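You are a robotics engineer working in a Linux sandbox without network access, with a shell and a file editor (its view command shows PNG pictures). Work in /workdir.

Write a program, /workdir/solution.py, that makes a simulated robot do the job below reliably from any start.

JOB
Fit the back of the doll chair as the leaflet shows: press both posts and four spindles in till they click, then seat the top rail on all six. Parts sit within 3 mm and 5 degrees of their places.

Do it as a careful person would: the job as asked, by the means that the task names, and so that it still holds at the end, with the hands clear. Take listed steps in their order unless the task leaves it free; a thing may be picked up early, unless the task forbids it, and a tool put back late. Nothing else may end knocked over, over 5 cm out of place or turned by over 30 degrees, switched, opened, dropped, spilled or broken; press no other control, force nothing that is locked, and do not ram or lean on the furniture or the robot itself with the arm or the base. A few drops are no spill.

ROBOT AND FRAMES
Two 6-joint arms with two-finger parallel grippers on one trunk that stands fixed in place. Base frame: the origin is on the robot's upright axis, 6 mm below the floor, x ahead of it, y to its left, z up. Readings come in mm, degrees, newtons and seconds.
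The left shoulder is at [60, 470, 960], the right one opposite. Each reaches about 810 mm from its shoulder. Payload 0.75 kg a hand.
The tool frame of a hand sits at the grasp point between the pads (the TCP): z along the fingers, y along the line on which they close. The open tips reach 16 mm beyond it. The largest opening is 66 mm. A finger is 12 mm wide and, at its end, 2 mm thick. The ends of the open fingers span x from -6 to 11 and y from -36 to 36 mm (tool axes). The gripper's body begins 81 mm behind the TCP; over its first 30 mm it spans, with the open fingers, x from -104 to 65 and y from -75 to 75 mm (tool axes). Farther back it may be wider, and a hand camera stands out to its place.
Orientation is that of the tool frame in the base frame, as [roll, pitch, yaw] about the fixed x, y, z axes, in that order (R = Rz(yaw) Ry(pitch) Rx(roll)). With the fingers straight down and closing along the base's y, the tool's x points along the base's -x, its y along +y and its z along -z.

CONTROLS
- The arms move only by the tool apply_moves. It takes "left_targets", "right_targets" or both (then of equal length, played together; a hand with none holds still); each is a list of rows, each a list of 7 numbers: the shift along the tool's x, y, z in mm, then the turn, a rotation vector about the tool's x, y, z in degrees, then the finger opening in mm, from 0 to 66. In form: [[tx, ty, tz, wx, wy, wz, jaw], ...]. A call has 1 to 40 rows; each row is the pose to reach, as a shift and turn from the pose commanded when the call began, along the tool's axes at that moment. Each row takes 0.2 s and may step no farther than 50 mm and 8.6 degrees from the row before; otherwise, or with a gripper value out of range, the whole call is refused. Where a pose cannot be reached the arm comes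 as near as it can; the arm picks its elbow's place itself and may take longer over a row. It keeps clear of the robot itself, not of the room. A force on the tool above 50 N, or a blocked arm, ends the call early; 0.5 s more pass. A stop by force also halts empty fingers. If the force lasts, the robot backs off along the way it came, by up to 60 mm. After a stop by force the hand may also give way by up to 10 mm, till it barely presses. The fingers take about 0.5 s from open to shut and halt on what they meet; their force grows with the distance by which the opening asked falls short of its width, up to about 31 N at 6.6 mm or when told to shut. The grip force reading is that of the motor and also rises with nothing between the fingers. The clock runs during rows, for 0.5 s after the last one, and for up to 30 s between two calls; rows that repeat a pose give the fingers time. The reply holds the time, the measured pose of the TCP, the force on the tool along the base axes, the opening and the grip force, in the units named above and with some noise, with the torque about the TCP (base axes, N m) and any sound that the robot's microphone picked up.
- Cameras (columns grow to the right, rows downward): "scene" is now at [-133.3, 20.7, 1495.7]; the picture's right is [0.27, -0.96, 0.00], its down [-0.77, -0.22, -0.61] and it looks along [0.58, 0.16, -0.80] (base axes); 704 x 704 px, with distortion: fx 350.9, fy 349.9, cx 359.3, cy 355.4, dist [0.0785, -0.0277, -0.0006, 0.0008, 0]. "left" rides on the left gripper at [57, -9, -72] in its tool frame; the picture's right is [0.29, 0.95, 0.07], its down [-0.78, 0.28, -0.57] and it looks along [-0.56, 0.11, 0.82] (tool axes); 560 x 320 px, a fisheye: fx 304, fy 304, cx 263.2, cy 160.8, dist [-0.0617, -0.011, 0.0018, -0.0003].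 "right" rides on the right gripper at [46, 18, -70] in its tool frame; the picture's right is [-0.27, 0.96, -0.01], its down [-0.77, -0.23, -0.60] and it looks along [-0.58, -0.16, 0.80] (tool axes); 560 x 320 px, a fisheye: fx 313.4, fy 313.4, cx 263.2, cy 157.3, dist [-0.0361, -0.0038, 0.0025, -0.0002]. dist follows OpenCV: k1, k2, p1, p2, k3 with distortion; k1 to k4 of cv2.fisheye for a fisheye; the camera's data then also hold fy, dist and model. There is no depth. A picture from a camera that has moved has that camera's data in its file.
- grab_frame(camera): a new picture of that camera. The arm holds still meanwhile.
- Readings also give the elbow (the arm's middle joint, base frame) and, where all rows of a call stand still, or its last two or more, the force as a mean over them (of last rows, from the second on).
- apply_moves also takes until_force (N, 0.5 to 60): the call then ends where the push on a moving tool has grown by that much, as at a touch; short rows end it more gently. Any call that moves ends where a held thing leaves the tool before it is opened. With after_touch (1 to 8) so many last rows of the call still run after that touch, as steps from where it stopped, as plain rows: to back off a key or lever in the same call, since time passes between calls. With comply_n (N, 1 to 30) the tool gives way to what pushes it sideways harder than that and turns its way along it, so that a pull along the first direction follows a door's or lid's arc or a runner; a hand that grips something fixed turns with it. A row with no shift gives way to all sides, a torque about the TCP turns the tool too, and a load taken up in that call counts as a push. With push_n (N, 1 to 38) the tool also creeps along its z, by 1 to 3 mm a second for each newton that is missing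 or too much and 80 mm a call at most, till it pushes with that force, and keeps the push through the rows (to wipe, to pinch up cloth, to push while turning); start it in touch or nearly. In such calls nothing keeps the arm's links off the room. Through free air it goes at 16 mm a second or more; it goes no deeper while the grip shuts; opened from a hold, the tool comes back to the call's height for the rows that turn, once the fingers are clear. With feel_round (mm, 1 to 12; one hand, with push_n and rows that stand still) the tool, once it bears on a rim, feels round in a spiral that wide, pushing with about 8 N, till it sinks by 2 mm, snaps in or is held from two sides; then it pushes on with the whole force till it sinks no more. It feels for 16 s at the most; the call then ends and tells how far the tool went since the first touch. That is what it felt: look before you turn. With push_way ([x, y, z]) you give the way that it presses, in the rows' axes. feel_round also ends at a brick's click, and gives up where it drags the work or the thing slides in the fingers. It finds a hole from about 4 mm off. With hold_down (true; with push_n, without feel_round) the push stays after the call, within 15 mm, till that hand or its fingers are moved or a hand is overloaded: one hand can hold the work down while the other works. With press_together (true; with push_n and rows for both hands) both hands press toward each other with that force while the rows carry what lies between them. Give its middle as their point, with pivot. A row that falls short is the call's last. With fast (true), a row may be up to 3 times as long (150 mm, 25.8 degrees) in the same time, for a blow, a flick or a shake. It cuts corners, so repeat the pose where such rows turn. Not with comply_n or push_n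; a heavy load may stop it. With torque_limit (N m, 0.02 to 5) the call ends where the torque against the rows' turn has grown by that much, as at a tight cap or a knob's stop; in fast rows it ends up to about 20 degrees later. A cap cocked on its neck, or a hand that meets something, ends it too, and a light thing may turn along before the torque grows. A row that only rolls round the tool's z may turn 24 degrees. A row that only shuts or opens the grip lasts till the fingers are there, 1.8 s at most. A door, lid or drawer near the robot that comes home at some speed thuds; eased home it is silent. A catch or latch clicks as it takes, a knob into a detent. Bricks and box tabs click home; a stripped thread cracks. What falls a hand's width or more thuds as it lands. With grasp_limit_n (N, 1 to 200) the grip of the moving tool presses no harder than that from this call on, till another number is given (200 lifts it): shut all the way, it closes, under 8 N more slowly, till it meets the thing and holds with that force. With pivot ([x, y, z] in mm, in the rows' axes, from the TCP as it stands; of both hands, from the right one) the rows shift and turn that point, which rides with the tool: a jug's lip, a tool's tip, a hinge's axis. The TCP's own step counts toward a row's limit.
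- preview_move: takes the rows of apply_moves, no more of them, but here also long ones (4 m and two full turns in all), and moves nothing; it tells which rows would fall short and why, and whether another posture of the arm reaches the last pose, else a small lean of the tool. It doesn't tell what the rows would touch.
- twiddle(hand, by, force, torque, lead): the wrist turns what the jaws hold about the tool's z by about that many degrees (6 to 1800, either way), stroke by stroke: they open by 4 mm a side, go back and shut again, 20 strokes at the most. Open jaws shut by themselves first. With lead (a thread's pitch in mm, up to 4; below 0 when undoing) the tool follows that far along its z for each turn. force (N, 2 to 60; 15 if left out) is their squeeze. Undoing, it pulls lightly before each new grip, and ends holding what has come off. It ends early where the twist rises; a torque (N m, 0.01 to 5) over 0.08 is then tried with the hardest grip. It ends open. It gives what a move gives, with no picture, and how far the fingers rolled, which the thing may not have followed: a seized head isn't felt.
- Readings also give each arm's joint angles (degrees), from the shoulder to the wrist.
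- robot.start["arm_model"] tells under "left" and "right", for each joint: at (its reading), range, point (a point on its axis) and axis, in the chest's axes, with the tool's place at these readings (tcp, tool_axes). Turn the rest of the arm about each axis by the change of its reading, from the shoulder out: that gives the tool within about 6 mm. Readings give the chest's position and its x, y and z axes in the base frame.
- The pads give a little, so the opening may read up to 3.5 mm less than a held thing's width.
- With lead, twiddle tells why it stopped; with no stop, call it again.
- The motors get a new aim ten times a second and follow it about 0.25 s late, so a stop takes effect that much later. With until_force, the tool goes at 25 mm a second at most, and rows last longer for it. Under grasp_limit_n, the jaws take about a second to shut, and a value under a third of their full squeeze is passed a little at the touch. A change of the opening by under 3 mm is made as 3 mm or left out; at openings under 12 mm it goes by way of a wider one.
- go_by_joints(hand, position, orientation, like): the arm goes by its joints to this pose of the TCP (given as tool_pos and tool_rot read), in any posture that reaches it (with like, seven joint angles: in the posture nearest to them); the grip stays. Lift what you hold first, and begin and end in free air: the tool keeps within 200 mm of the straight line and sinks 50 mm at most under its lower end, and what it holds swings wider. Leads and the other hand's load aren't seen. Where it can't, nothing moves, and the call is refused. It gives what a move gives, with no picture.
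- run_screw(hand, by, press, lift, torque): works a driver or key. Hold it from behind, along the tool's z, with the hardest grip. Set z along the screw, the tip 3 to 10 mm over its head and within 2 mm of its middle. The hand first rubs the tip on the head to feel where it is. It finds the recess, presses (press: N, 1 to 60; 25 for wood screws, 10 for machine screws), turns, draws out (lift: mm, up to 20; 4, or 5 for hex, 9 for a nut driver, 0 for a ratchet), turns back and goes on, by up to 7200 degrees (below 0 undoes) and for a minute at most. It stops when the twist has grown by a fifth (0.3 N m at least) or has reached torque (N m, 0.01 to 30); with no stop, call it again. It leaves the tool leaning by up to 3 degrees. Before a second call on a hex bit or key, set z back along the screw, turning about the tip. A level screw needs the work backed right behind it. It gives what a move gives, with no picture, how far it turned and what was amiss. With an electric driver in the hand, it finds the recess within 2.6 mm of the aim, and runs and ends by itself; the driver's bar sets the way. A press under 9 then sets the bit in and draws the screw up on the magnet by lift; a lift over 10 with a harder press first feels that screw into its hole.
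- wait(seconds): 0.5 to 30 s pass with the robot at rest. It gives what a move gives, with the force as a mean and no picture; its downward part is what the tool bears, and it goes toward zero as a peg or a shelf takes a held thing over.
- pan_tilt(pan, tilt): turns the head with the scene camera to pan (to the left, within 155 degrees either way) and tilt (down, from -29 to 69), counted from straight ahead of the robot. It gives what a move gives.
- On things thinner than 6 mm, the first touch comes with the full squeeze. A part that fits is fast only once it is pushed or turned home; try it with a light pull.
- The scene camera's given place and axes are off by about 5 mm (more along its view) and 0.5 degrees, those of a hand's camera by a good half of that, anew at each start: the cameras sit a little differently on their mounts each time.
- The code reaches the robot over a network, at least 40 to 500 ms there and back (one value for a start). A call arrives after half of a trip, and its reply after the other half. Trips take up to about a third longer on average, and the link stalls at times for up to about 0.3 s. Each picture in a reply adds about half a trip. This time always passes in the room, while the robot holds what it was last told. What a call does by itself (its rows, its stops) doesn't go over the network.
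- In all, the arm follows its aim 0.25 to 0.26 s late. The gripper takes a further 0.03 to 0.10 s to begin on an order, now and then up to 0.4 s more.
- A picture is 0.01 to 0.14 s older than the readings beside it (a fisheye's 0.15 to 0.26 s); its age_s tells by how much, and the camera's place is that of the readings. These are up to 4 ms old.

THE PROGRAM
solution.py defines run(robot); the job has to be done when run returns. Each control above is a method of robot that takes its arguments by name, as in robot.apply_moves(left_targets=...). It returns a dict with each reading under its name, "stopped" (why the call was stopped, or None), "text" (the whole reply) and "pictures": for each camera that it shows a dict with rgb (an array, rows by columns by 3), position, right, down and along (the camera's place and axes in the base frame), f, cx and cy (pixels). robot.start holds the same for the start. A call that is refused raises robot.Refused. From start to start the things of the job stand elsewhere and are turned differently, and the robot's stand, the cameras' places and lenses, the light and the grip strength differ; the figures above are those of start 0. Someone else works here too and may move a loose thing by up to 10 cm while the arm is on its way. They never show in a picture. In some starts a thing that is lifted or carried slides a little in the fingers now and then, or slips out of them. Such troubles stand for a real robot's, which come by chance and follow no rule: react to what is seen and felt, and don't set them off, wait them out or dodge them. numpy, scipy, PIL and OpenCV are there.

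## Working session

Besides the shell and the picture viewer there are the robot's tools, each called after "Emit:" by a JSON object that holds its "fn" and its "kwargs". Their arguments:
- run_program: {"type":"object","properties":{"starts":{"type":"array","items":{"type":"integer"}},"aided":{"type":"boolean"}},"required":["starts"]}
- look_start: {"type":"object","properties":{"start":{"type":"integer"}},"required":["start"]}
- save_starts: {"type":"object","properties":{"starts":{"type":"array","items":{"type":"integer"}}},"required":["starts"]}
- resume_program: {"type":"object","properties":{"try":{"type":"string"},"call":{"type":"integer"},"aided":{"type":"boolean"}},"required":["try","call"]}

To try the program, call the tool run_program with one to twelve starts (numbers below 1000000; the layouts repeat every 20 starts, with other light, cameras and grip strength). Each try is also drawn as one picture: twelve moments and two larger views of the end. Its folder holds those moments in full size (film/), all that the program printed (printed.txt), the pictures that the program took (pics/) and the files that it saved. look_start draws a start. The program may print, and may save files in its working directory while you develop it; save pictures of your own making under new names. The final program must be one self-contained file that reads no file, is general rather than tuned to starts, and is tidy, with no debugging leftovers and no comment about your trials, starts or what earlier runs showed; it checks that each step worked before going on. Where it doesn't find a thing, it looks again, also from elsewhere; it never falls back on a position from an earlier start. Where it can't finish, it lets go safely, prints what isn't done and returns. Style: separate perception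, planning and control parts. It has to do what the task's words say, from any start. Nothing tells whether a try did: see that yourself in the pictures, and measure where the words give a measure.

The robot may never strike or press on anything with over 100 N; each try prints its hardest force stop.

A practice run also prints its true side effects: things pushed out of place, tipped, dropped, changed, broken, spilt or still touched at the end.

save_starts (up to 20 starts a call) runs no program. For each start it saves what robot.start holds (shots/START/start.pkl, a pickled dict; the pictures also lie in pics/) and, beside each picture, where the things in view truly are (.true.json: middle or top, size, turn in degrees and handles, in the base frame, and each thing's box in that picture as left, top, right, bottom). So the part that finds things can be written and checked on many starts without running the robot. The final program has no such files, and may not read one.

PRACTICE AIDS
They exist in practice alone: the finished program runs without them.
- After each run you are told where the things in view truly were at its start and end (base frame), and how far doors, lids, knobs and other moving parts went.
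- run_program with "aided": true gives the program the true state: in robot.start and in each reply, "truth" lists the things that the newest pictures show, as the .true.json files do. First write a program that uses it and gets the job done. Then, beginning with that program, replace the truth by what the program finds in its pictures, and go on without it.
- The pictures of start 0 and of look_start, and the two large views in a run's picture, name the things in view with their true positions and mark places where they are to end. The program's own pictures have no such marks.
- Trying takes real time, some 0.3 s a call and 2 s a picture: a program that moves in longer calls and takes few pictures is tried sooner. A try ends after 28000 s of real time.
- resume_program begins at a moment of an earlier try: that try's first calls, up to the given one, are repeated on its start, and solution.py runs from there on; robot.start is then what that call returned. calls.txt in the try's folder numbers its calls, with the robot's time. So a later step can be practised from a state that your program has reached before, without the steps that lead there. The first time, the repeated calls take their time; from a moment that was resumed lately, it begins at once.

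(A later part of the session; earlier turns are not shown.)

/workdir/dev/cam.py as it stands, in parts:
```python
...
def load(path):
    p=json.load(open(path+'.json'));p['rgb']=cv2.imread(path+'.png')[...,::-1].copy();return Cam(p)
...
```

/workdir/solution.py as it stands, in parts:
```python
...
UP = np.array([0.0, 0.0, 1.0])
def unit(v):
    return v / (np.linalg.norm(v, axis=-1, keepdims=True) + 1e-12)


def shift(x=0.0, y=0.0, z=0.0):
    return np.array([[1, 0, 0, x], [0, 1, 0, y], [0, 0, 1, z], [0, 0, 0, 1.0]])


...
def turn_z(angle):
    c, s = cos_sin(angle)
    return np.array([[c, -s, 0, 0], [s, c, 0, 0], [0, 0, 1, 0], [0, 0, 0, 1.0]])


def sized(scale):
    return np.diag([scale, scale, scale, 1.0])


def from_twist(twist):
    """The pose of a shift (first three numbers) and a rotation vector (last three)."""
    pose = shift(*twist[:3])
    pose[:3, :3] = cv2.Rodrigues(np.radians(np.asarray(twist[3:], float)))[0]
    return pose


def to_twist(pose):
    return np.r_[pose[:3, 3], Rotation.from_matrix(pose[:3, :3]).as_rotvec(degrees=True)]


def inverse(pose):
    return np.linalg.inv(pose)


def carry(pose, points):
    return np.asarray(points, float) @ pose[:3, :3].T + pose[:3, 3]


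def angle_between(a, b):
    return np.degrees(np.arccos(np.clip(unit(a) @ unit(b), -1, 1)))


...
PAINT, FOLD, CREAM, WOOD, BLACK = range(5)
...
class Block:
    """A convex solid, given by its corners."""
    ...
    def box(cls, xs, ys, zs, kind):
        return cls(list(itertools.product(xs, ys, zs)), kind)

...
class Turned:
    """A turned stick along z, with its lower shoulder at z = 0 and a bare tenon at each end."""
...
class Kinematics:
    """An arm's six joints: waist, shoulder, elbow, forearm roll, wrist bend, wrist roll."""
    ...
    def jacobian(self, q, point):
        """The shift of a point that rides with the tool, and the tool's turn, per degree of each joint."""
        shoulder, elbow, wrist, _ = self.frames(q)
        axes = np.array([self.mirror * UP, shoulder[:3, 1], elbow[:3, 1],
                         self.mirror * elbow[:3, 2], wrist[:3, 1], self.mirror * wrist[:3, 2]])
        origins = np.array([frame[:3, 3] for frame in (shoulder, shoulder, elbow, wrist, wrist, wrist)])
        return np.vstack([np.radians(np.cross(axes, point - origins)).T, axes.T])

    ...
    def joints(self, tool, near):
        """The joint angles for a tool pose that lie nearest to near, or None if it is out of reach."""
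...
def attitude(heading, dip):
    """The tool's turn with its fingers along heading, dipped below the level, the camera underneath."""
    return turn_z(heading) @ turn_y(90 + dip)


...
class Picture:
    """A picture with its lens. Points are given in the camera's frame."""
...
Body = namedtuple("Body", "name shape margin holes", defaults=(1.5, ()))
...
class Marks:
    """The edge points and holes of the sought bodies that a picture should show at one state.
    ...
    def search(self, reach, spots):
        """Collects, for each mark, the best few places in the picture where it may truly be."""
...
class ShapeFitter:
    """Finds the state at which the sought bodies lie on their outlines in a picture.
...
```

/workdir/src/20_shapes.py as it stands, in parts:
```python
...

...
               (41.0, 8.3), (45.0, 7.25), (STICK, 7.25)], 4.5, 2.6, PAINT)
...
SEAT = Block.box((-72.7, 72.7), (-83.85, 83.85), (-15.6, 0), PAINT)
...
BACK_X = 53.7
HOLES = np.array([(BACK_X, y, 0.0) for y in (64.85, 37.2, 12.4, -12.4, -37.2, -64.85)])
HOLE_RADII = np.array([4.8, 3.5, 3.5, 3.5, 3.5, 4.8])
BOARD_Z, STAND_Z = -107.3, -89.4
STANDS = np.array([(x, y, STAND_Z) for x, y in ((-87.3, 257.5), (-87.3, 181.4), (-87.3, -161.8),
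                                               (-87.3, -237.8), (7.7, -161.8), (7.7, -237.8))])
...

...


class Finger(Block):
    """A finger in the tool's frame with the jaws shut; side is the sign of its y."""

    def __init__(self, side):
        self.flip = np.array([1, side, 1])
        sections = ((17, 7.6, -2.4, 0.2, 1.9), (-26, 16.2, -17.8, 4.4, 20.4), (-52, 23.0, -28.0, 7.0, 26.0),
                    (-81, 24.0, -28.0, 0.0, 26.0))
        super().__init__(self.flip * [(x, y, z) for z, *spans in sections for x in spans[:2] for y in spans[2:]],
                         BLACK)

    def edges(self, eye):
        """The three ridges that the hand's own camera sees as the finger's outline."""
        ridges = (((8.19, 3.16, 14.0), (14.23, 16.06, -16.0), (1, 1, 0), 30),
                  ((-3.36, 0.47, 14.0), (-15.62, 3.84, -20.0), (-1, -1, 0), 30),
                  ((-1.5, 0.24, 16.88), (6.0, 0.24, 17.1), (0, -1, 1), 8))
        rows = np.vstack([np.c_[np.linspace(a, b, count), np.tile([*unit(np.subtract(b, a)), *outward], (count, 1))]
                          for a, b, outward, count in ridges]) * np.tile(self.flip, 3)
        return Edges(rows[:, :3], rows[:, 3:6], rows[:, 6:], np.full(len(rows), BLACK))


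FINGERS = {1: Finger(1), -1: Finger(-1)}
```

View /workdir/v/a.png

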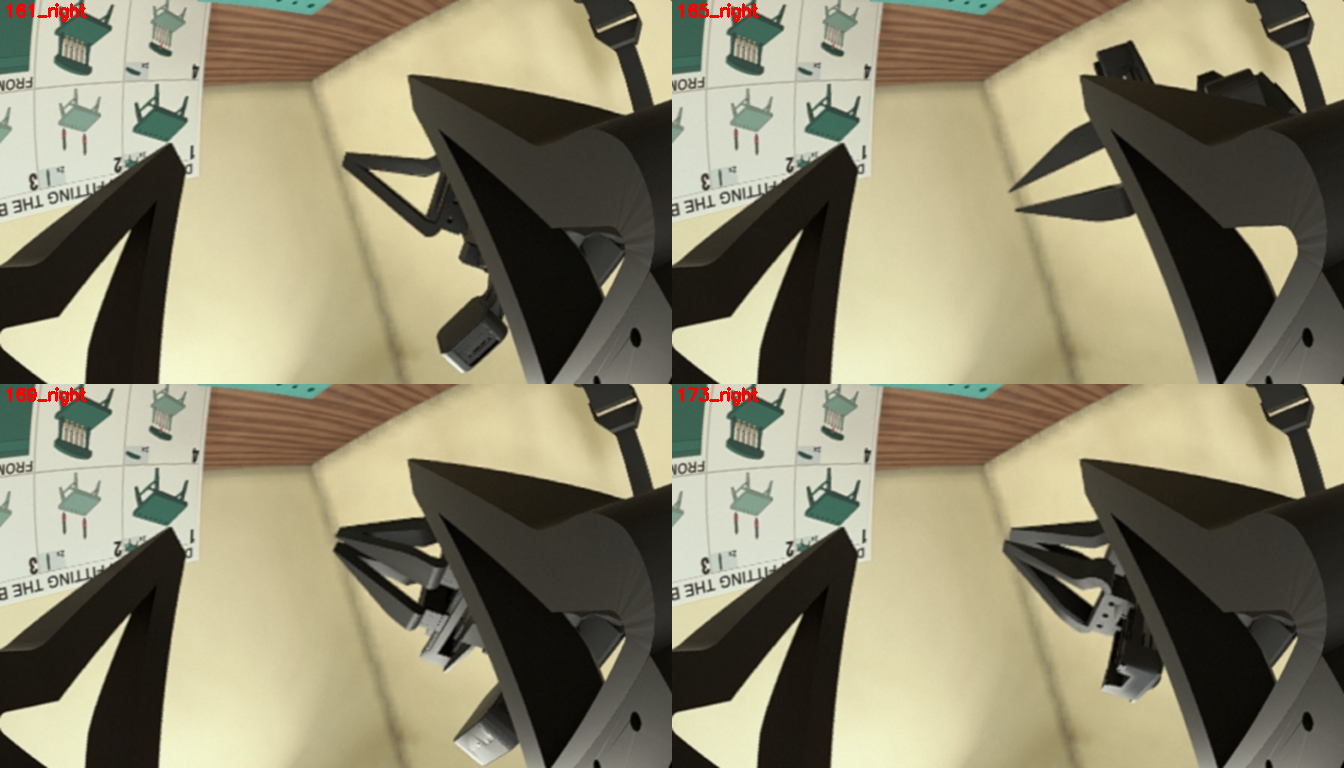

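```bash
cd /workdir; python - <<'E'
s=open('src/20_shapes.py').read()
a=s.index('STICK, TENON');b=s.index('class Finger')
s=s[:a]+'''STICK, TENON, TAPER = 92.0, 12.65, 4.5
POST = Turned([(0.0, 7.2), (3.0, 8.0), (8.0, 6.7), (14.0, 8.8), (21.0, 9.6), (30.0, 8.6), (38.0, 6.7),
               (41.0, 8.3), (45.0, 7.25), (STICK, 7.25)], 4.5, 2.6, PAINT)
SPINDLE = Turned([(0.0, 5.6), (3.0, 6.4), (8.0, 5.1), (14.0, 7.2), (21.0, 8.0), (30.0, 7.0), (38.0, 5.2),
                  (41.0, 6.7), (45.0, 5.6), (STICK, 5.6)], 3.2, 1.6, CREAM)
SEAT = Block.box((-72.7, 72.7), (-83.85, 83.85), (-15.6, 0), PAINT)
RAIL_HEIGHT = 38.0
RAIL = Block([(x, 83.85 * u, z) for x in (-9.55, 9.55) for u in np.linspace(-1, 1, 13)
              for z in (0, RAIL_HEIGHT - 16 * u * u)], PAINT)
BACK_X = 53.7
HOLES = np.array([(BACK_X, y, 0.0) for y in (64.85, 37.2, 12.4, -12.4, -37.2, -64.85)])
HOLE_RADII = np.array([4.8, 3.5, 3.5, 3.5, 3.5, 4.8])
BOARD_Z, STAND_Z = -107.3, -89.4
STANDS = np.array([(x, y, STAND_Z) for x, y in ((-87.3, 257.5), (-87.3, 181.4), (-87.3, -161.8),
                                               (-87.3, -237.8), (7.7, -161.8), (7.7, -237.8))])
STAND_BLOCKS = (Block.box((-112, -63), (157, 282), (BOARD_Z, STAND_Z), WOOD),
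                Block.box((-112, 32), (-262, -137), (BOARD_Z, STAND_Z), WOOD))

HAND_BLOCKS = (Block.box((-30, 32), (-58, 58), (-112, -76), BLACK),
               Block.box((-25, 25), (-25, 25), (-215, -112), BLACK),
               Block.box((-104, -30), (-24, 24), (-125, -75), BLACK))
HAND_CAMERA = Block.box((-21, 21), (-21, 21), (-25, -1), BLACK)
FOREARM = Block.box((-28, 28), (-38, 38), (-20, 315), BLACK)


'''+s[b:]
open('src/20_shapes.py','w').write(s)
E
cat > src/50_world.py <<'E'
# ======================================================================================
# Perception, part 3: one Kalman filter over the kit, the cameras and the arms' errors
# ======================================================================================


class Part:
    def __init__(self, name, shape, stand=None):
        self.name, self.shape, self.stand = name, shape, stand
        self.hole = None


class World:
    """A tree of frames, each with an uncertain twist against its parent; pictures narrow them down."""

    JOINT_OFFSETS = (0.8, 0.8, 1.0, 2.5, 1.8, 2.5)
    PLAY = np.array([0.6, 0.6, 0.6, 0.25, 0.25, 0.25])

    def __init__(self, arms, pictures):
        self.arms, self.parts = arms, []
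        self.state, self.covariance = np.zeros(0), np.zeros((0, 0))
        self.slots, self.links = {}, {}
        self.postures = {side: arm.q for side, arm in arms.items()}
        self.link("scene camera", None, Picture(pictures["scene"]).told_pose, (4, 4, 9, 0.4, 0.4, 0.4))
        for side, arm in arms.items():
            self.link(side + " base", None, np.eye(4), (2.5, 2.5, 2.5, 0.3, 0.3, 0.3),
                      about=shift(*arm.kinematics.shoulder))
            self.renew(side + " joints", self.JOINT_OFFSETS)
            self.link(side, side + " joints", np.eye(4), self.PLAY)
            self.link(side + " camera", side, inverse(arm.tool) @ Picture(pictures[side]).told_pose,
                      (1.6, 1.6, 4.0, 0.2, 0.2, 0.2))

    def renew(self, name, spread):
        """Forgets all that is known about a group of variables."""
        if name not in self.slots:
            self.slots[name] = len(self.state) + np.arange(len(spread))
            self.state = np.pad(self.state, (0, len(spread)))
            self.covariance = np.pad(self.covariance, (0, len(spread)))
        self.loosen(name, spread, keep=0.0)

    def loosen(self, name, spread, keep=1.0):
        """Allows for a change of unknown direction in a group of variables."""
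        slot = self.slots[name]
        self.state[slot] *= keep
        self.covariance[slot] *= keep
        self.covariance[:, slot] *= keep
        self.covariance[slot, slot] += np.square(spread)

    def link(self, name, parent, rest, spread, about=None):
        """Puts a frame at rest in its parent; spread holds along and about the axes of about."""
        about = rest if about is None else about
        self.links[name] = (parent, about, inverse(about) @ rest)
        self.renew(name, spread)

    def relink(self, name, parent, spread, about=None):
        self.link(name, parent, self.relative(name, parent), spread, about)

    def parent(self, name):
        return self.links[name][0]

    def pose(self, name, state=None, known=None):
        state = self.state if state is None else state
        known = {None: np.eye(4)} if known is None else known
        if name not in known:
            values = state[self.slots[name]]
            if name in self.links:
                parent, before, after = self.links[name]
                known[name] = (self.pose(parent, state, known) @ before
                               @ from_twist(values[:6]) @ sized(1 + values[6:].sum()) @ after)
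            else:
                arm = self.arms[name.split()[0]]
                known[name] = self.pose(arm.side + " base", state, known) @ arm.kinematics.tool(arm.q + values)
        return known[name]

    def relative(self, name, other, state=None):
        return inverse(self.pose(other, state)) @ self.pose(name, state)

    def doubt(self, name, other, point=(0, 0, 0)):
        """The largest standard deviation of a point of one frame in another."""
        here = carry(self.relative(name, other), point)
        slopes = np.array([(carry(self.relative(name, other, self.state + 1e-4 * step), point) - here) / 1e-4
                           for step in np.eye(len(self.state))])
        return np.sqrt(np.linalg.eigvalsh(slopes.T @ self.covariance @ slopes).max())

    def joints_for(self, side, tool, near):
        """The joint readings at which the tool truly has this pose, or None."""
        offsets = self.state[self.slots[side + " joints"]]
        play = from_twist(self.state[self.slots[side]])
        q = self.arms[side].kinematics.joints(inverse(self.pose(side + " base")) @ tool @ inverse(play), near + offsets)
        return None if q is None else q - offsets

    def tool_at(self, side, q):
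        """The true pose of the tool at these joint readings."""
        offsets = self.state[self.slots[side + " joints"]]
        return (self.pose(side + " base") @ self.arms[side].kinematics.tool(q + offsets)
                @ from_twist(self.state[self.slots[side]]))

    def solids(self):
        """All that a picture may show: a body, the frame that carries it and its pose in that frame."""
        filled = [part.hole for part in self.parts]
        holes = [hole for index, hole in enumerate(zip(HOLES, HOLE_RADII)) if index not in filled]
        solids = [(Body("seat", SEAT, 0.3, holes), "chair", np.eye(4))]
        solids += [(Body("stand", block, 0.3), "board", np.eye(4)) for block in STAND_BLOCKS]
        solids += [(Body(part.name, part.shape, 1.0), part.name, np.eye(4)) for part in self.parts]
        for side, arm in self.arms.items():
            solids += [(Body(side + " fingers", finger), side, shift(y=sign * arm.gap / 2))
                       for sign, finger in FINGERS.items()]
            solids += [(Body(side + " hand", block, 5.0), side, np.eye(4)) for block in HAND_BLOCKS]
            solids += [(Body(side + " hand", HAND_CAMERA, 5.0), side + " camera", np.eye(4)),
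                       (Body(side + " hand", FOREARM, 10.0), None, arm.kinematics.frames(arm.q)[1])]
        return solids

    def fitter(self, camera, picture):
        for side, arm in self.arms.items():
            keep = np.exp(-np.linalg.norm(arm.q - self.postures[side]) / 60 - 0.01)
            self.loosen(side, self.PLAY * np.sqrt(1 - keep ** 2), keep)
            self.postures[side] = arm.q
        bodies, frames, places = zip(*(solid for solid in self.solids() if solid[0].name != camera + " hand"))

        def poses_at(state):
            known = {None: np.eye(4)}
            return (inverse(self.pose(camera + " camera", state, known))
                    @ np.array([self.pose(frame, state, known) for frame in frames]) @ np.array(places))

        return ShapeFitter(picture, bodies, poses_at)

    def match(self, fitter, sought, least=25):
        """Takes in the fit of the sought bodies if it is believable; gives the fit or None."""
        fit = fitter.fit(sought, self.state, self.covariance)
        if fit is None:
            return None
        found, expected = sum(fit.found.values()), sum(fit.expected.values())
        if found < max(least, 0.5 * expected) or fit.surprise > 40:
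            return None
        self.state, self.covariance = fit.state, fit.covariance
        return fit


E
cat > src/70_arm.py <<'E'
# ======================================================================================
# Control: one arm
# ======================================================================================


class Arm:
    """Drives an arm by its joints and makes up for the lag of its soft, sticky joints."""

    def __init__(self, robot, side, report):
        self.robot, self.side, self.report = robot, side, report
        self.kinematics = Kinematics(side)
        self.read(robot.start)
        self.command, self.jaw = None, self.gap
        self.lag = np.array([(0, 0.2), (0, 1.1), (0.3, 0.6), (0, 0.3), (0.25, 0.35), (0, 0.3)])
        self.lag_covariance = np.array([np.diag([s, s]) ** 2 for s in (0.1, 0.5, 0.3, 0.1, 0.2, 0.1)])

    def read(self, reply):
        side = self.side
        self.tool = shift(*reply[side + "_tool_pos"])
        self.tool[:3, :3] = Rotation.from_euler("xyz", reply[side + "_tool_rot"], degrees=True).as_matrix()
        coarse = np.delete(reply[side + "_joint angles"], 2)
        fine = self.kinematics.joints(self.tool, coarse)
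        self.q = coarse if fine is None or np.abs(fine - coarse).max() > 3 else fine
        self.gap = reply[side + "_finger_gap"]
        self.force = np.array(reply.get(side + "_mean force", reply[side + "_contact_force"]))

    def jump(self, q):
        """Goes to a posture by the robot's own means, which also makes the commanded pose known."""
        tool = self.kinematics.tool(q)
        self.report(self.robot.go_by_joints(
            hand=self.side, position=tool[:3, 3].tolist(), like=np.insert(q, 2, 0).tolist(),
            orientation=Rotation.from_matrix(tool[:3, :3]).as_euler("xyz", degrees=True).tolist()))
        self.command = q

    def play(self, commands, **options):
        """Commands a row for each posture."""
        for first in range(0, len(commands), 40):
            chunk = commands[first:first + 40]
            back = inverse(self.kinematics.tool(self.command))
            rows = [to_twist(back @ self.kinematics.tool(q)).tolist() + [float(self.jaw)] for q in chunk]
            reply = self.robot.apply_moves(**{self.side + "_targets": rows}, **options)
            self.command = chunk[-1]
            self.report(reply)
        return reply

    @staticmethod
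    def sag(q):
        return np.array([0, 1.0 + 0.018 * q[1], 0, 0, 0, 0])

    def follow(self, path, learn=True, **options):
        """Passes through the postures, each commanded ahead by the lag that is to be expected there."""
        lag, last, commands = self.q - self.command, self.q, [self.command]
        for q in path:
            middle, friction = self.lag[:, 0] + self.sag(q), self.lag[:, 1]
            way = np.clip((middle - lag) / friction + (q - last) / 0.06, -1, 1)
            lag, last = middle - way * friction, q
            commands += self.steps(commands[-1], q - lag)
        start = self.q
        reply = self.play(commands[1:] + commands[-1:], **options)
        if learn:
            self.learn_lag(way, np.abs(self.q - start).max())
        return reply

    def steps(self, start, goal):
        """Postures up to goal that are each within one row of the one before."""
        step = to_twist(inverse(self.kinematics.tool(start)) @ self.kinematics.tool(goal))
        if np.linalg.norm(step[:3]) < 45 and np.linalg.norm(step[3:]) < 8 and np.abs(goal - start).max() < 12:
            return [goal]
        return self.steps(start, (start + goal) / 2) + self.steps((start + goal) / 2, goal)

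    def learn_lag(self, way, travel):
        """A small Kalman filter for each joint's droop and friction."""
        self.lag_covariance[:, 0, 0] += (np.array([0.03, 0.1, 0.08, 0.05, 0.08, 0.05]) ** 2) * (0.5 + travel / 5)
        for joint in np.flatnonzero(np.abs(way) == 1):
            slope, covariance = np.array([1, -way[joint]]), self.lag_covariance[joint]
            noise = 0.5 if joint in (3, 5) else 0.12
            gain = covariance @ slope / (slope @ covariance @ slope + noise ** 2)
            miss = (self.q - self.command - self.sag(self.q))[joint] - slope @ self.lag[joint]
            self.lag[joint] += gain * np.clip(miss, -1, 1)
            covariance -= np.outer(gain, slope @ covariance)
        self.lag[:, 1] = np.clip(self.lag[:, 1], 0.05, 3.0)

    def glide(self, postures, pace=3.0, **options):
        """Moves through the postures at pace degrees a row, easing in and out."""
        postures = np.array([self.q, *postures])
        weights = (1, 1, 0.8, 0.35, 0.6, 0.35)
        along = np.r_[0, np.cumsum(np.abs(np.diff(postures, axis=0) * weights).max(axis=1) + 1e-6)]
        ease = np.cumsum(np.minimum(0.15 * 2.0 ** np.arange(300), pace))
        ease = ease[ease < along[-1] / 2]
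        stations = np.r_[ease, along[-1] / 2, along[-1] - ease[::-1], along[-1]]
        return self.follow(np.array([np.interp(stations, along, column) for column in postures.T]).T, **options)

    def grip(self, jaw, **options):
        self.jaw = jaw
        return self.play([self.command] * 3, **options)


E
cat > dev/x0.py <<'E'
import pickle, time
np.set_printoptions(precision=2,suppress=True,linewidth=220)
LOG=[]
def rigid(p):
    p=p.copy();p[:3,:3]/=np.linalg.norm(p[:3,0]);return p
def overlay(w,cam,pic,name):
    ft=w.fitter(cam,pic);M=ft.poses_at(w.state)
    m=Marks(pic,ft.bodies,{b.name for b in ft.bodies}-{'stand','left hand','right hand'},M,M[None]*0);m.search(3,ft.spots);o,f=m.match(np.zeros((1,len(m.pixels))),1.);ok=f[0]>.3
    F=2;im=cv2.resize(np.clip(pic.rgb,0,255).astype(np.uint8)[...,::-1],None,fx=F,fy=F,interpolation=cv2.INTER_CUBIC)
    for u,k in zip(m.pixels,ok):cv2.circle(im,(int(((u[0]+.5)*F-.5)*8),int(((u[1]+.5)*F-.5)*8)),8,(0,255,0) if k else (0,0,255),-1,cv2.LINE_AA,3)
    cv2.imwrite(name,im if cam=='scene' else im[::-1,::-1])
class X:
    def __init__(s,robot):
        s.robot=robot;s.n=0;s.arms={h:Arm(robot,h,s.report) for h in('left','right')}
        s.L,s.R=s.arms.values();w=s.w=World(s.arms,robot.start['pictures']);s.act=s.L
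        t=robot.start['truth'];t=t['things'] if isinstance(t,dict) else t
        g=lambda n:[x for x in t if x['name']==n]
        c=g('doll chair')[0];P=np.array([x['centre'][:2] for x in g('back post')+g('spindle')]+[c['centre'][:2]])
        a,b=np.polyfit(np.r_[STANDS[:,0]+1j*STANDS[:,1],-1.6],P[:,0]+1j*P[:,1],1)
        w.link('board',None,shift(b.real,b.imag,c['foot_top_z'][1])@turn_z(np.degrees(np.angle(a)))@sized(abs(a)),(1,1,1,0,0,.2,.003))
        w.link('chair','board',np.eye(4),(.3,.3,0,0,0,.1))
        for k,p in enumerate(STANDS):
            w.parts.append(Part(f's{k}',POST if k<2 else SPINDLE,k));w.link(f's{k}','board',shift(*p),(.2,.2,.1,.3,.3,0))
        r=g('top rail')[0];w.parts.append(Part('rail',RAIL));p=carry(inverse(w.pose('board')),r['centre'])
        w.link('rail','board',shift(p[0],p[1],BOARD_Z)@turn_z(r['yaw']-90-np.degrees(np.angle(a))),(1,1,.2,0,0,1))
    def report(s,d):
        s.n+=1;s.d=d
        for a in s.arms.values():
            q=a.q;a.read(d)
        LOG.append(('move',{h:a.command for h,a in s.arms.items()},d));a=s.act
        extra=[l for l in d['text'].split('\n') if not l.startswith(('t:','left_','right_','chest','head','left joints','right joints'))]
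        if a.command is not None:print(f'  #{s.n}',a.side[0],d['t'],'F',a.force,'gap',a.gap,d[a.side+'_grip_force'],'lag',a.q-a.command,d['stopped'] or '',extra or '')
    def look(s,cam,*groups):
        d=s.robot.grab_frame(camera=cam);s.n+=1;pic=Picture(d['pictures'][cam]);w=s.w
        LOG.append(('pic',cam,d,s.n,s.d,pickle.dumps((w.state,w.covariance,w.slots,w.links,[p.hole for p in w.parts]))))
        ft=w.fitter(cam,pic);out=[];t=time.time()
        held=[p.name for p in w.parts if w.parent(p.name) in s.arms]
        for g in groups or [{cam+' fingers'},{'seat'}|{p.name for p in w.parts if p.name not in held}]+[{h} for h in held]:
            f=w.match(ft,g);out.append(None if f is None else (int(sum(f.found.values())),int(sum(f.expected.values())),round(float(f.surprise),1)))
        print(f'#{s.n} look',cam,out,round(time.time()-t,2));overlay(w,cam,pic,f'o{s.n:03d}_{cam}.jpg');s.truth=d.get('truth');return pic
    def tell(s,name):
        t=s.truth or [];t=t['things'] if isinstance(t,dict) else t
        c=carry(s.w.pose(name),[0,0,19 if name=='rail' else STICK/2])
        t=min(t,key=lambda x:np.linalg.norm(c-x.get('centre',[0,0,0])),default=None)
        print('   est',name,c,'tilt',round(angle_between(s.w.pose(name)[:3,2],UP),1),'true',t and (t['name'],t['centre'],t.get('tilt'),t.get('foot_top_z')))
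    def line(s,a,T,pace=1.,**kw):
        s.act=a;T0=s.w.pose(a.side);tw=to_twist(inverse(T0)@T);n=int(max(np.linalg.norm(tw[:3])/5,np.linalg.norm(tw[3:])/3))+1;qs=[a.q]
        for k in range(1,n+1):
            qs.append(s.w.joints_for(a.side,T0@from_twist(tw*k/n),qs[-1]));assert qs[-1] is not None,'reach'
        d=a.glide(qs[1:],pace,**kw);print('   line err',s.w.pose(a.side)[:3,3]-T[:3,3],to_twist(s.w.pose(a.side)@inverse(T))[3:],'q',a.q);return d
    def go(s,a,T):
        s.act=a;q=s.w.joints_for(a.side,T,a.q);assert q is not None,'reach';a.glide([q],4);print('   go err',s.w.pose(a.side)[:3,3]-T[:3,3],'q',a.q)
    def park(s):
        for a,T in((s.L,shift(300,330,1130)@attitude(-30,70)),(s.R,shift(330,-400,1100)@attitude(20,70))):
            s.act=a;a.jump(a.kinematics.joints(T,a.q))
    def at(s,frame,p,heading,dip,depth=0):
        F=s.w.pose(frame);B=s.w.pose('board');return shift(*carry(F,p))@attitude(np.degrees(np.arctan2(B[1,0],B[0,0]))+heading,dip)@shift(-2.5,0,-depth)
    def pick(s,a,name,z,heading,dip,depth):
        w=s.w;G=lambda:s.at(name,[0,0,z],heading,dip,depth);a.jaw=40
        s.go(a,shift(z=130)@G()@shift(z=-50));s.look(a.side)
        s.line(a,shift(z=20)@G()@shift(z=-60),2);s.look(a.side)
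        s.line(a,G()@shift(z=-15));s.look(a.side)
        s.line(a,G())
        for k in range(3):
            if np.linalg.norm(w.pose(a.side)[:3,3]-G()[:3,3])>1.2:s.line(a,G())
        s.look(a.side);a.grip(0);w.relink(name,a.side,(1,1,1,1.5,1.5,1.5),np.eye(4));s.look(a.side);s.tell(name);s.inhand(a,name)
        s.line(a,shift(z=25)@w.pose(a.side),.6,learn=False);w.loosen(name,(1,1,1,1.5,3,1.5));s.look(a.side);s.tell(name);s.inhand(a,name)
    def inhand(s,a,name):
        M=s.w.relative(name,a.side);ax=unit(M[:3,2]);p=M[:3,3];print('   in hand: z at tcp',round(-p@ax,2),'offset',p-ax*(p@ax),'dip',round(np.degrees(np.arctan2(-ax[2],-ax[0])),2),'side',round(np.degrees(ax[1]),2))
    def rel(s,name,hole):
        M=s.w.relative(name,'chair');print('   TIP',carry(M,[0,0,-TENON])-HOLES[hole],'lean',np.degrees(M[:2,2]),'doubt',round(s.w.doubt(name,'chair',[0,0,-TENON]),2));return carry(M,[0,0,-TENON])-HOLES[hole]
    def over(s,a,name,hole,h,heading):
        w=s.w;M=w.relative(name,a.side);z=inverse(M)[:3,2]
        return rigid(w.pose('chair')@shift(*HOLES[hole])@shift(z=TENON+h)@turn_z(heading-np.degrees(np.arctan2(z[1],z[0])))@inverse(M))
def run(robot):
    try: main(X(robot))
    finally: pickle.dump(LOG,open('log.pkl','wb'))
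E
cat > dev/x1.py <<'E'
def main(s):
    w,L,R=s.w,s.L,s.R;s.park();s.look('scene')
    s.go(R,s.at('chair',HOLES[0]+[-45,-75,60],60,40));s.look('right')
    s.go(R,s.at('chair',HOLES[0]+[-40,-90,45],65,35));s.look('right')
    s.go(L,s.at('chair',[-10,130,110],-35,60));s.look('left')
    s.pick(L,'s1',62,-10,45,5)
    s.line(L,shift(z=130)@w.pose('left'),2)
    s.go(L,s.over(L,'s1',0,35,-25)@shift(20,0,-20));w.loosen('s1',(.3,.1,.3,.2,1,.2));s.look('left');s.look('right');s.rel('s1',0);s.inhand(L,'s1')
    for h in(12,6,4,3):
        s.line(L,s.over(L,'s1',0,h,-25));s.rel('s1',0);s.look('left');s.look('right');s.rel('s1',0);s.inhand(L,'s1');s.tell('s1')
    s.line(L,s.over(L,'s1',0,-4,-25),.3,learn=False)
    for k in range(14):
        s.rel('s1',0);w.loosen('s1',(1,.3,1,.5,1.5,.5));w.loosen('left',w.PLAY);s.look('left');s.look('right');e=s.rel('s1',0);s.inhand(L,'s1');s.tell('s1')
        if L.force[2]>38:break
        dq=np.linalg.solve(L.kinematics.jacobian(L.q,L.tool[:3,3]),[0,0,-1,0,0,0])
        L.play([L.command+dq*z for z in(1,2,3,4,5,5,5)])
    L.grip(25);s.line(L,w.pose('left')@shift(z=-60),learn=False);w.link('s1','chair',shift(*HOLES[0]),(.3,.3,3,1,1,0));w.parts[1].hole=0
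    s.look('left');s.look('right');s.rel('s1',0);s.tell('s1')
E
cat src/*.py dev/x0.py dev/x1.py > solution.py; python -c "
import pickle
L=pickle.load(open('runs/003_start0/log.pkl','rb'));print([e[2]['truth'] for e in L if e[0]=='pic'][0][:2])"
```

```text
[{'name': 'top rail', 'centre': [431.0, 339.0, 785.0], 'size': [168.0, 19.0, 38.0], 'yaw': 84.0, 'tilt': 0, 'foot_top_z': [766.0, 804.0]}, {'name': 'back post', 'centre': [310.0, 364.0, 829.0], 'size': [20.0, 20.0, 118.0], 'yaw': 92.0, 'tilt': 0, 'foot_top_z': [771.0, 888.0]}]
```

Emit:
{"fn": "run_program", "kwargs": {"starts": [0], "aided": true}}

```text
start 0: the program ran to its end; ended at 135 s after 85 calls; force stops 0; side effects: none; picture: runs/004_start0/film.png
truly, at the start (base frame, mm): top rail middle [431.0, 339.0, 785.0], turned 84.0 degrees; back post middle [310.0, 364.0, 829.0], turned 92.0 degrees; back post middle [330.0, 290.0, 829.0], turned -105.0 degrees; spindle middle [417.0, -43.0, 829.0], turned 3.0 degrees; spindle middle [436.0, -117.0, 829.0], turned 164.0 degrees; spindle middle [509.0, -18.0, 829.0], turned 107.0 degrees; spindle middle [528.0, -92.0, 829.0], turned 23.0 degrees; doll chair middle [459.0, 136.0, 819.0], turned -75.0 degrees; folded teal t-shirt middle [597.0, -523.0, 775.0]; folded teal t-shirt middle [605.0, -522.0, 756.0]; chair work board middle [440.0, 132.0, 764.0], turned -75.0 degrees
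truly, at the end (base frame, mm): top rail middle [431.0, 339.0, 785.0], turned 84.0 degrees; back post middle [311.0, 364.0, 829.0], turned 92.0 degrees; back post middle [498.0, 213.0, 920.0], turned -122.0 degrees; spindle middle [417.0, -43.0, 829.0], turned 2.0 degrees; spindle middle [436.0, -117.0, 829.0], turned 164.0 degrees; spindle middle [509.0, -19.0, 829.0], turned 107.0 degrees; spindle middle [529.0, -93.0, 829.0], turned 23.0 degrees; doll chair middle [460.0, 136.0, 820.0], turned -75.0 degrees; chair work board middle [441.0, 131.0, 764.0], turned -75.0 degrees; chair leaflet middle [776.0, 36.0, 877.0], turned -82.0 degrees
 (209, 216, 0.9), (68, 73, 2.1)] 0.17
   TIP [ -0.39   0.43 -12.36] lean [ 2.77 -1.79] doubt 0.31
   in hand: z at tcp 61.22 offset [ 0.66 -0.03 -0.87] dip 37.07 side -0.64
   est s1 [498.35 212.43 919.59] tilt 3.3 true ('back post', [500.0, 212.0, 920.0], 3, [861.0, 980.0])
  #72 l 116.2 F [-6.75  3.77 26.05] gap 13.2 30.7 lag [-0.23 -2.9  -1.25 -0.38  0.54 -0.78]  
   TIP [  1.     0.36 -16.67] lean [ 2.69 -1.88] doubt 0.31
#73 look left [(42, 42, 0.0), (142, 146, 0.3), (54, 87, 10.0)] 0.17
#74 look right [(58, 58, 0.0), (209, 215, 1.0), (61, 64, 24.3)] 0.18
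   TIP [  0.01   0.23 -12.69] lean [ 0.24 -0.38] doubt 0.33
   in hand: z at tcp 57.45 offset [ 3.38 -0.35 -4.05] dip 39.83 side -0.31
   est s1 [495.93 213.08 919.36] tilt 0.4 true ('back post', [497.0, 213.0, 920.0], 0, [861.0, 979.0])
  #75 l 119.9 F [-7.73  4.13 29.31] gap 12.9 31.5 lag [-0.19 -3.43 -1.18 -0.99  0.66 -0.41]  
   TIP [  1.02  -0.3  -12.89] lean [-0.37 -0.09] doubt 0.33
#76 look left [(36, 37, 0.0), (135, 150, 0.1), (68, 79, 2.2)] 0.17
#77 look right [(58, 58, 0.0), (210, 216, 2.0), (62, 66, 1.7)] 0.17
   TIP [ -0.11   0.06 -12.29] lean [ 0.24 -0.14] doubt 0.32
   in hand: z at tcp 56.75 offset [ 3.77 -0.34 -4.6 ] dip 39.33 side -0.12
   est s1 [495.81 213.13 919.77] tilt 0.3 true ('back post', [497.0, 213.0, 920.0], 1, [861.0, 979.0])
  #78 l 123.7 F [-9.6   5.12 32.39] gap 12.9 31.3 lag [-0.22 -4.01 -1.03 -1.75  0.61  0.31]  
   TIP [  0.85  -0.49 -12.5 ] lean [-0.26  0.39] doubt 0.32
#79 look left [(37, 37, 0.0), (133, 139, 0.3), (69, 81, 1.1)] 0.17
#80 look right [(57, 57, 0.0), (210, 215, 1.4), (64, 66, 1.5)] 0.16
   TIP [ -0.11  -0.02 -12.26] lean [0.4  0.03] doubt 0.32
   in hand: z at tcp 56.57 offset [ 3.87 -0.16 -4.85] dip 38.62 side -0.16
   est s1 [495.95 213.26 919.82] tilt 0.4 true ('back post', [498.0, 213.0, 920.0], 1, [861.0, 979.0])
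  #81 l 127.4 F [-13.95   9.18  35.73] gap 12.9 30.6 lag [-0.22 -4.54 -1.07 -1.38  0.7  -0.25]  
  #82 l 129.0 F [-4.54  3.41 16.  ] gap 24.9 0.0 lag [-0.01 -0.8  -0.31 -0.24  0.58  0.18]  
  #83 l 133.3 F [11.2 -6.  -4.5] gap 24.9 0.0 lag [-0.05  2.07 -0.07 -0.38  0.01  0.6 ]  
   line err [-0.18 -0.1  -1.49] [0.05 0.09 0.1 ] q [ 40.79   6.28 121.22 -63.54  22.46  85.09]
#84 look left [(53, 54, 0.0), (311, 343, 3.1)] 0.17
#85 look right [(57, 57, 0.0), (315, 329, 7.1)] 0.14
   TIP [ -0.01   0.09 -11.53] lean [-0.01 -0.  ] doubt 0.21
   est s1 [495.62 213.27 920.26] tilt 0.0 true ('back post', [498.0, 213.0, 920.0], 0, [861.0, 979.0])
```

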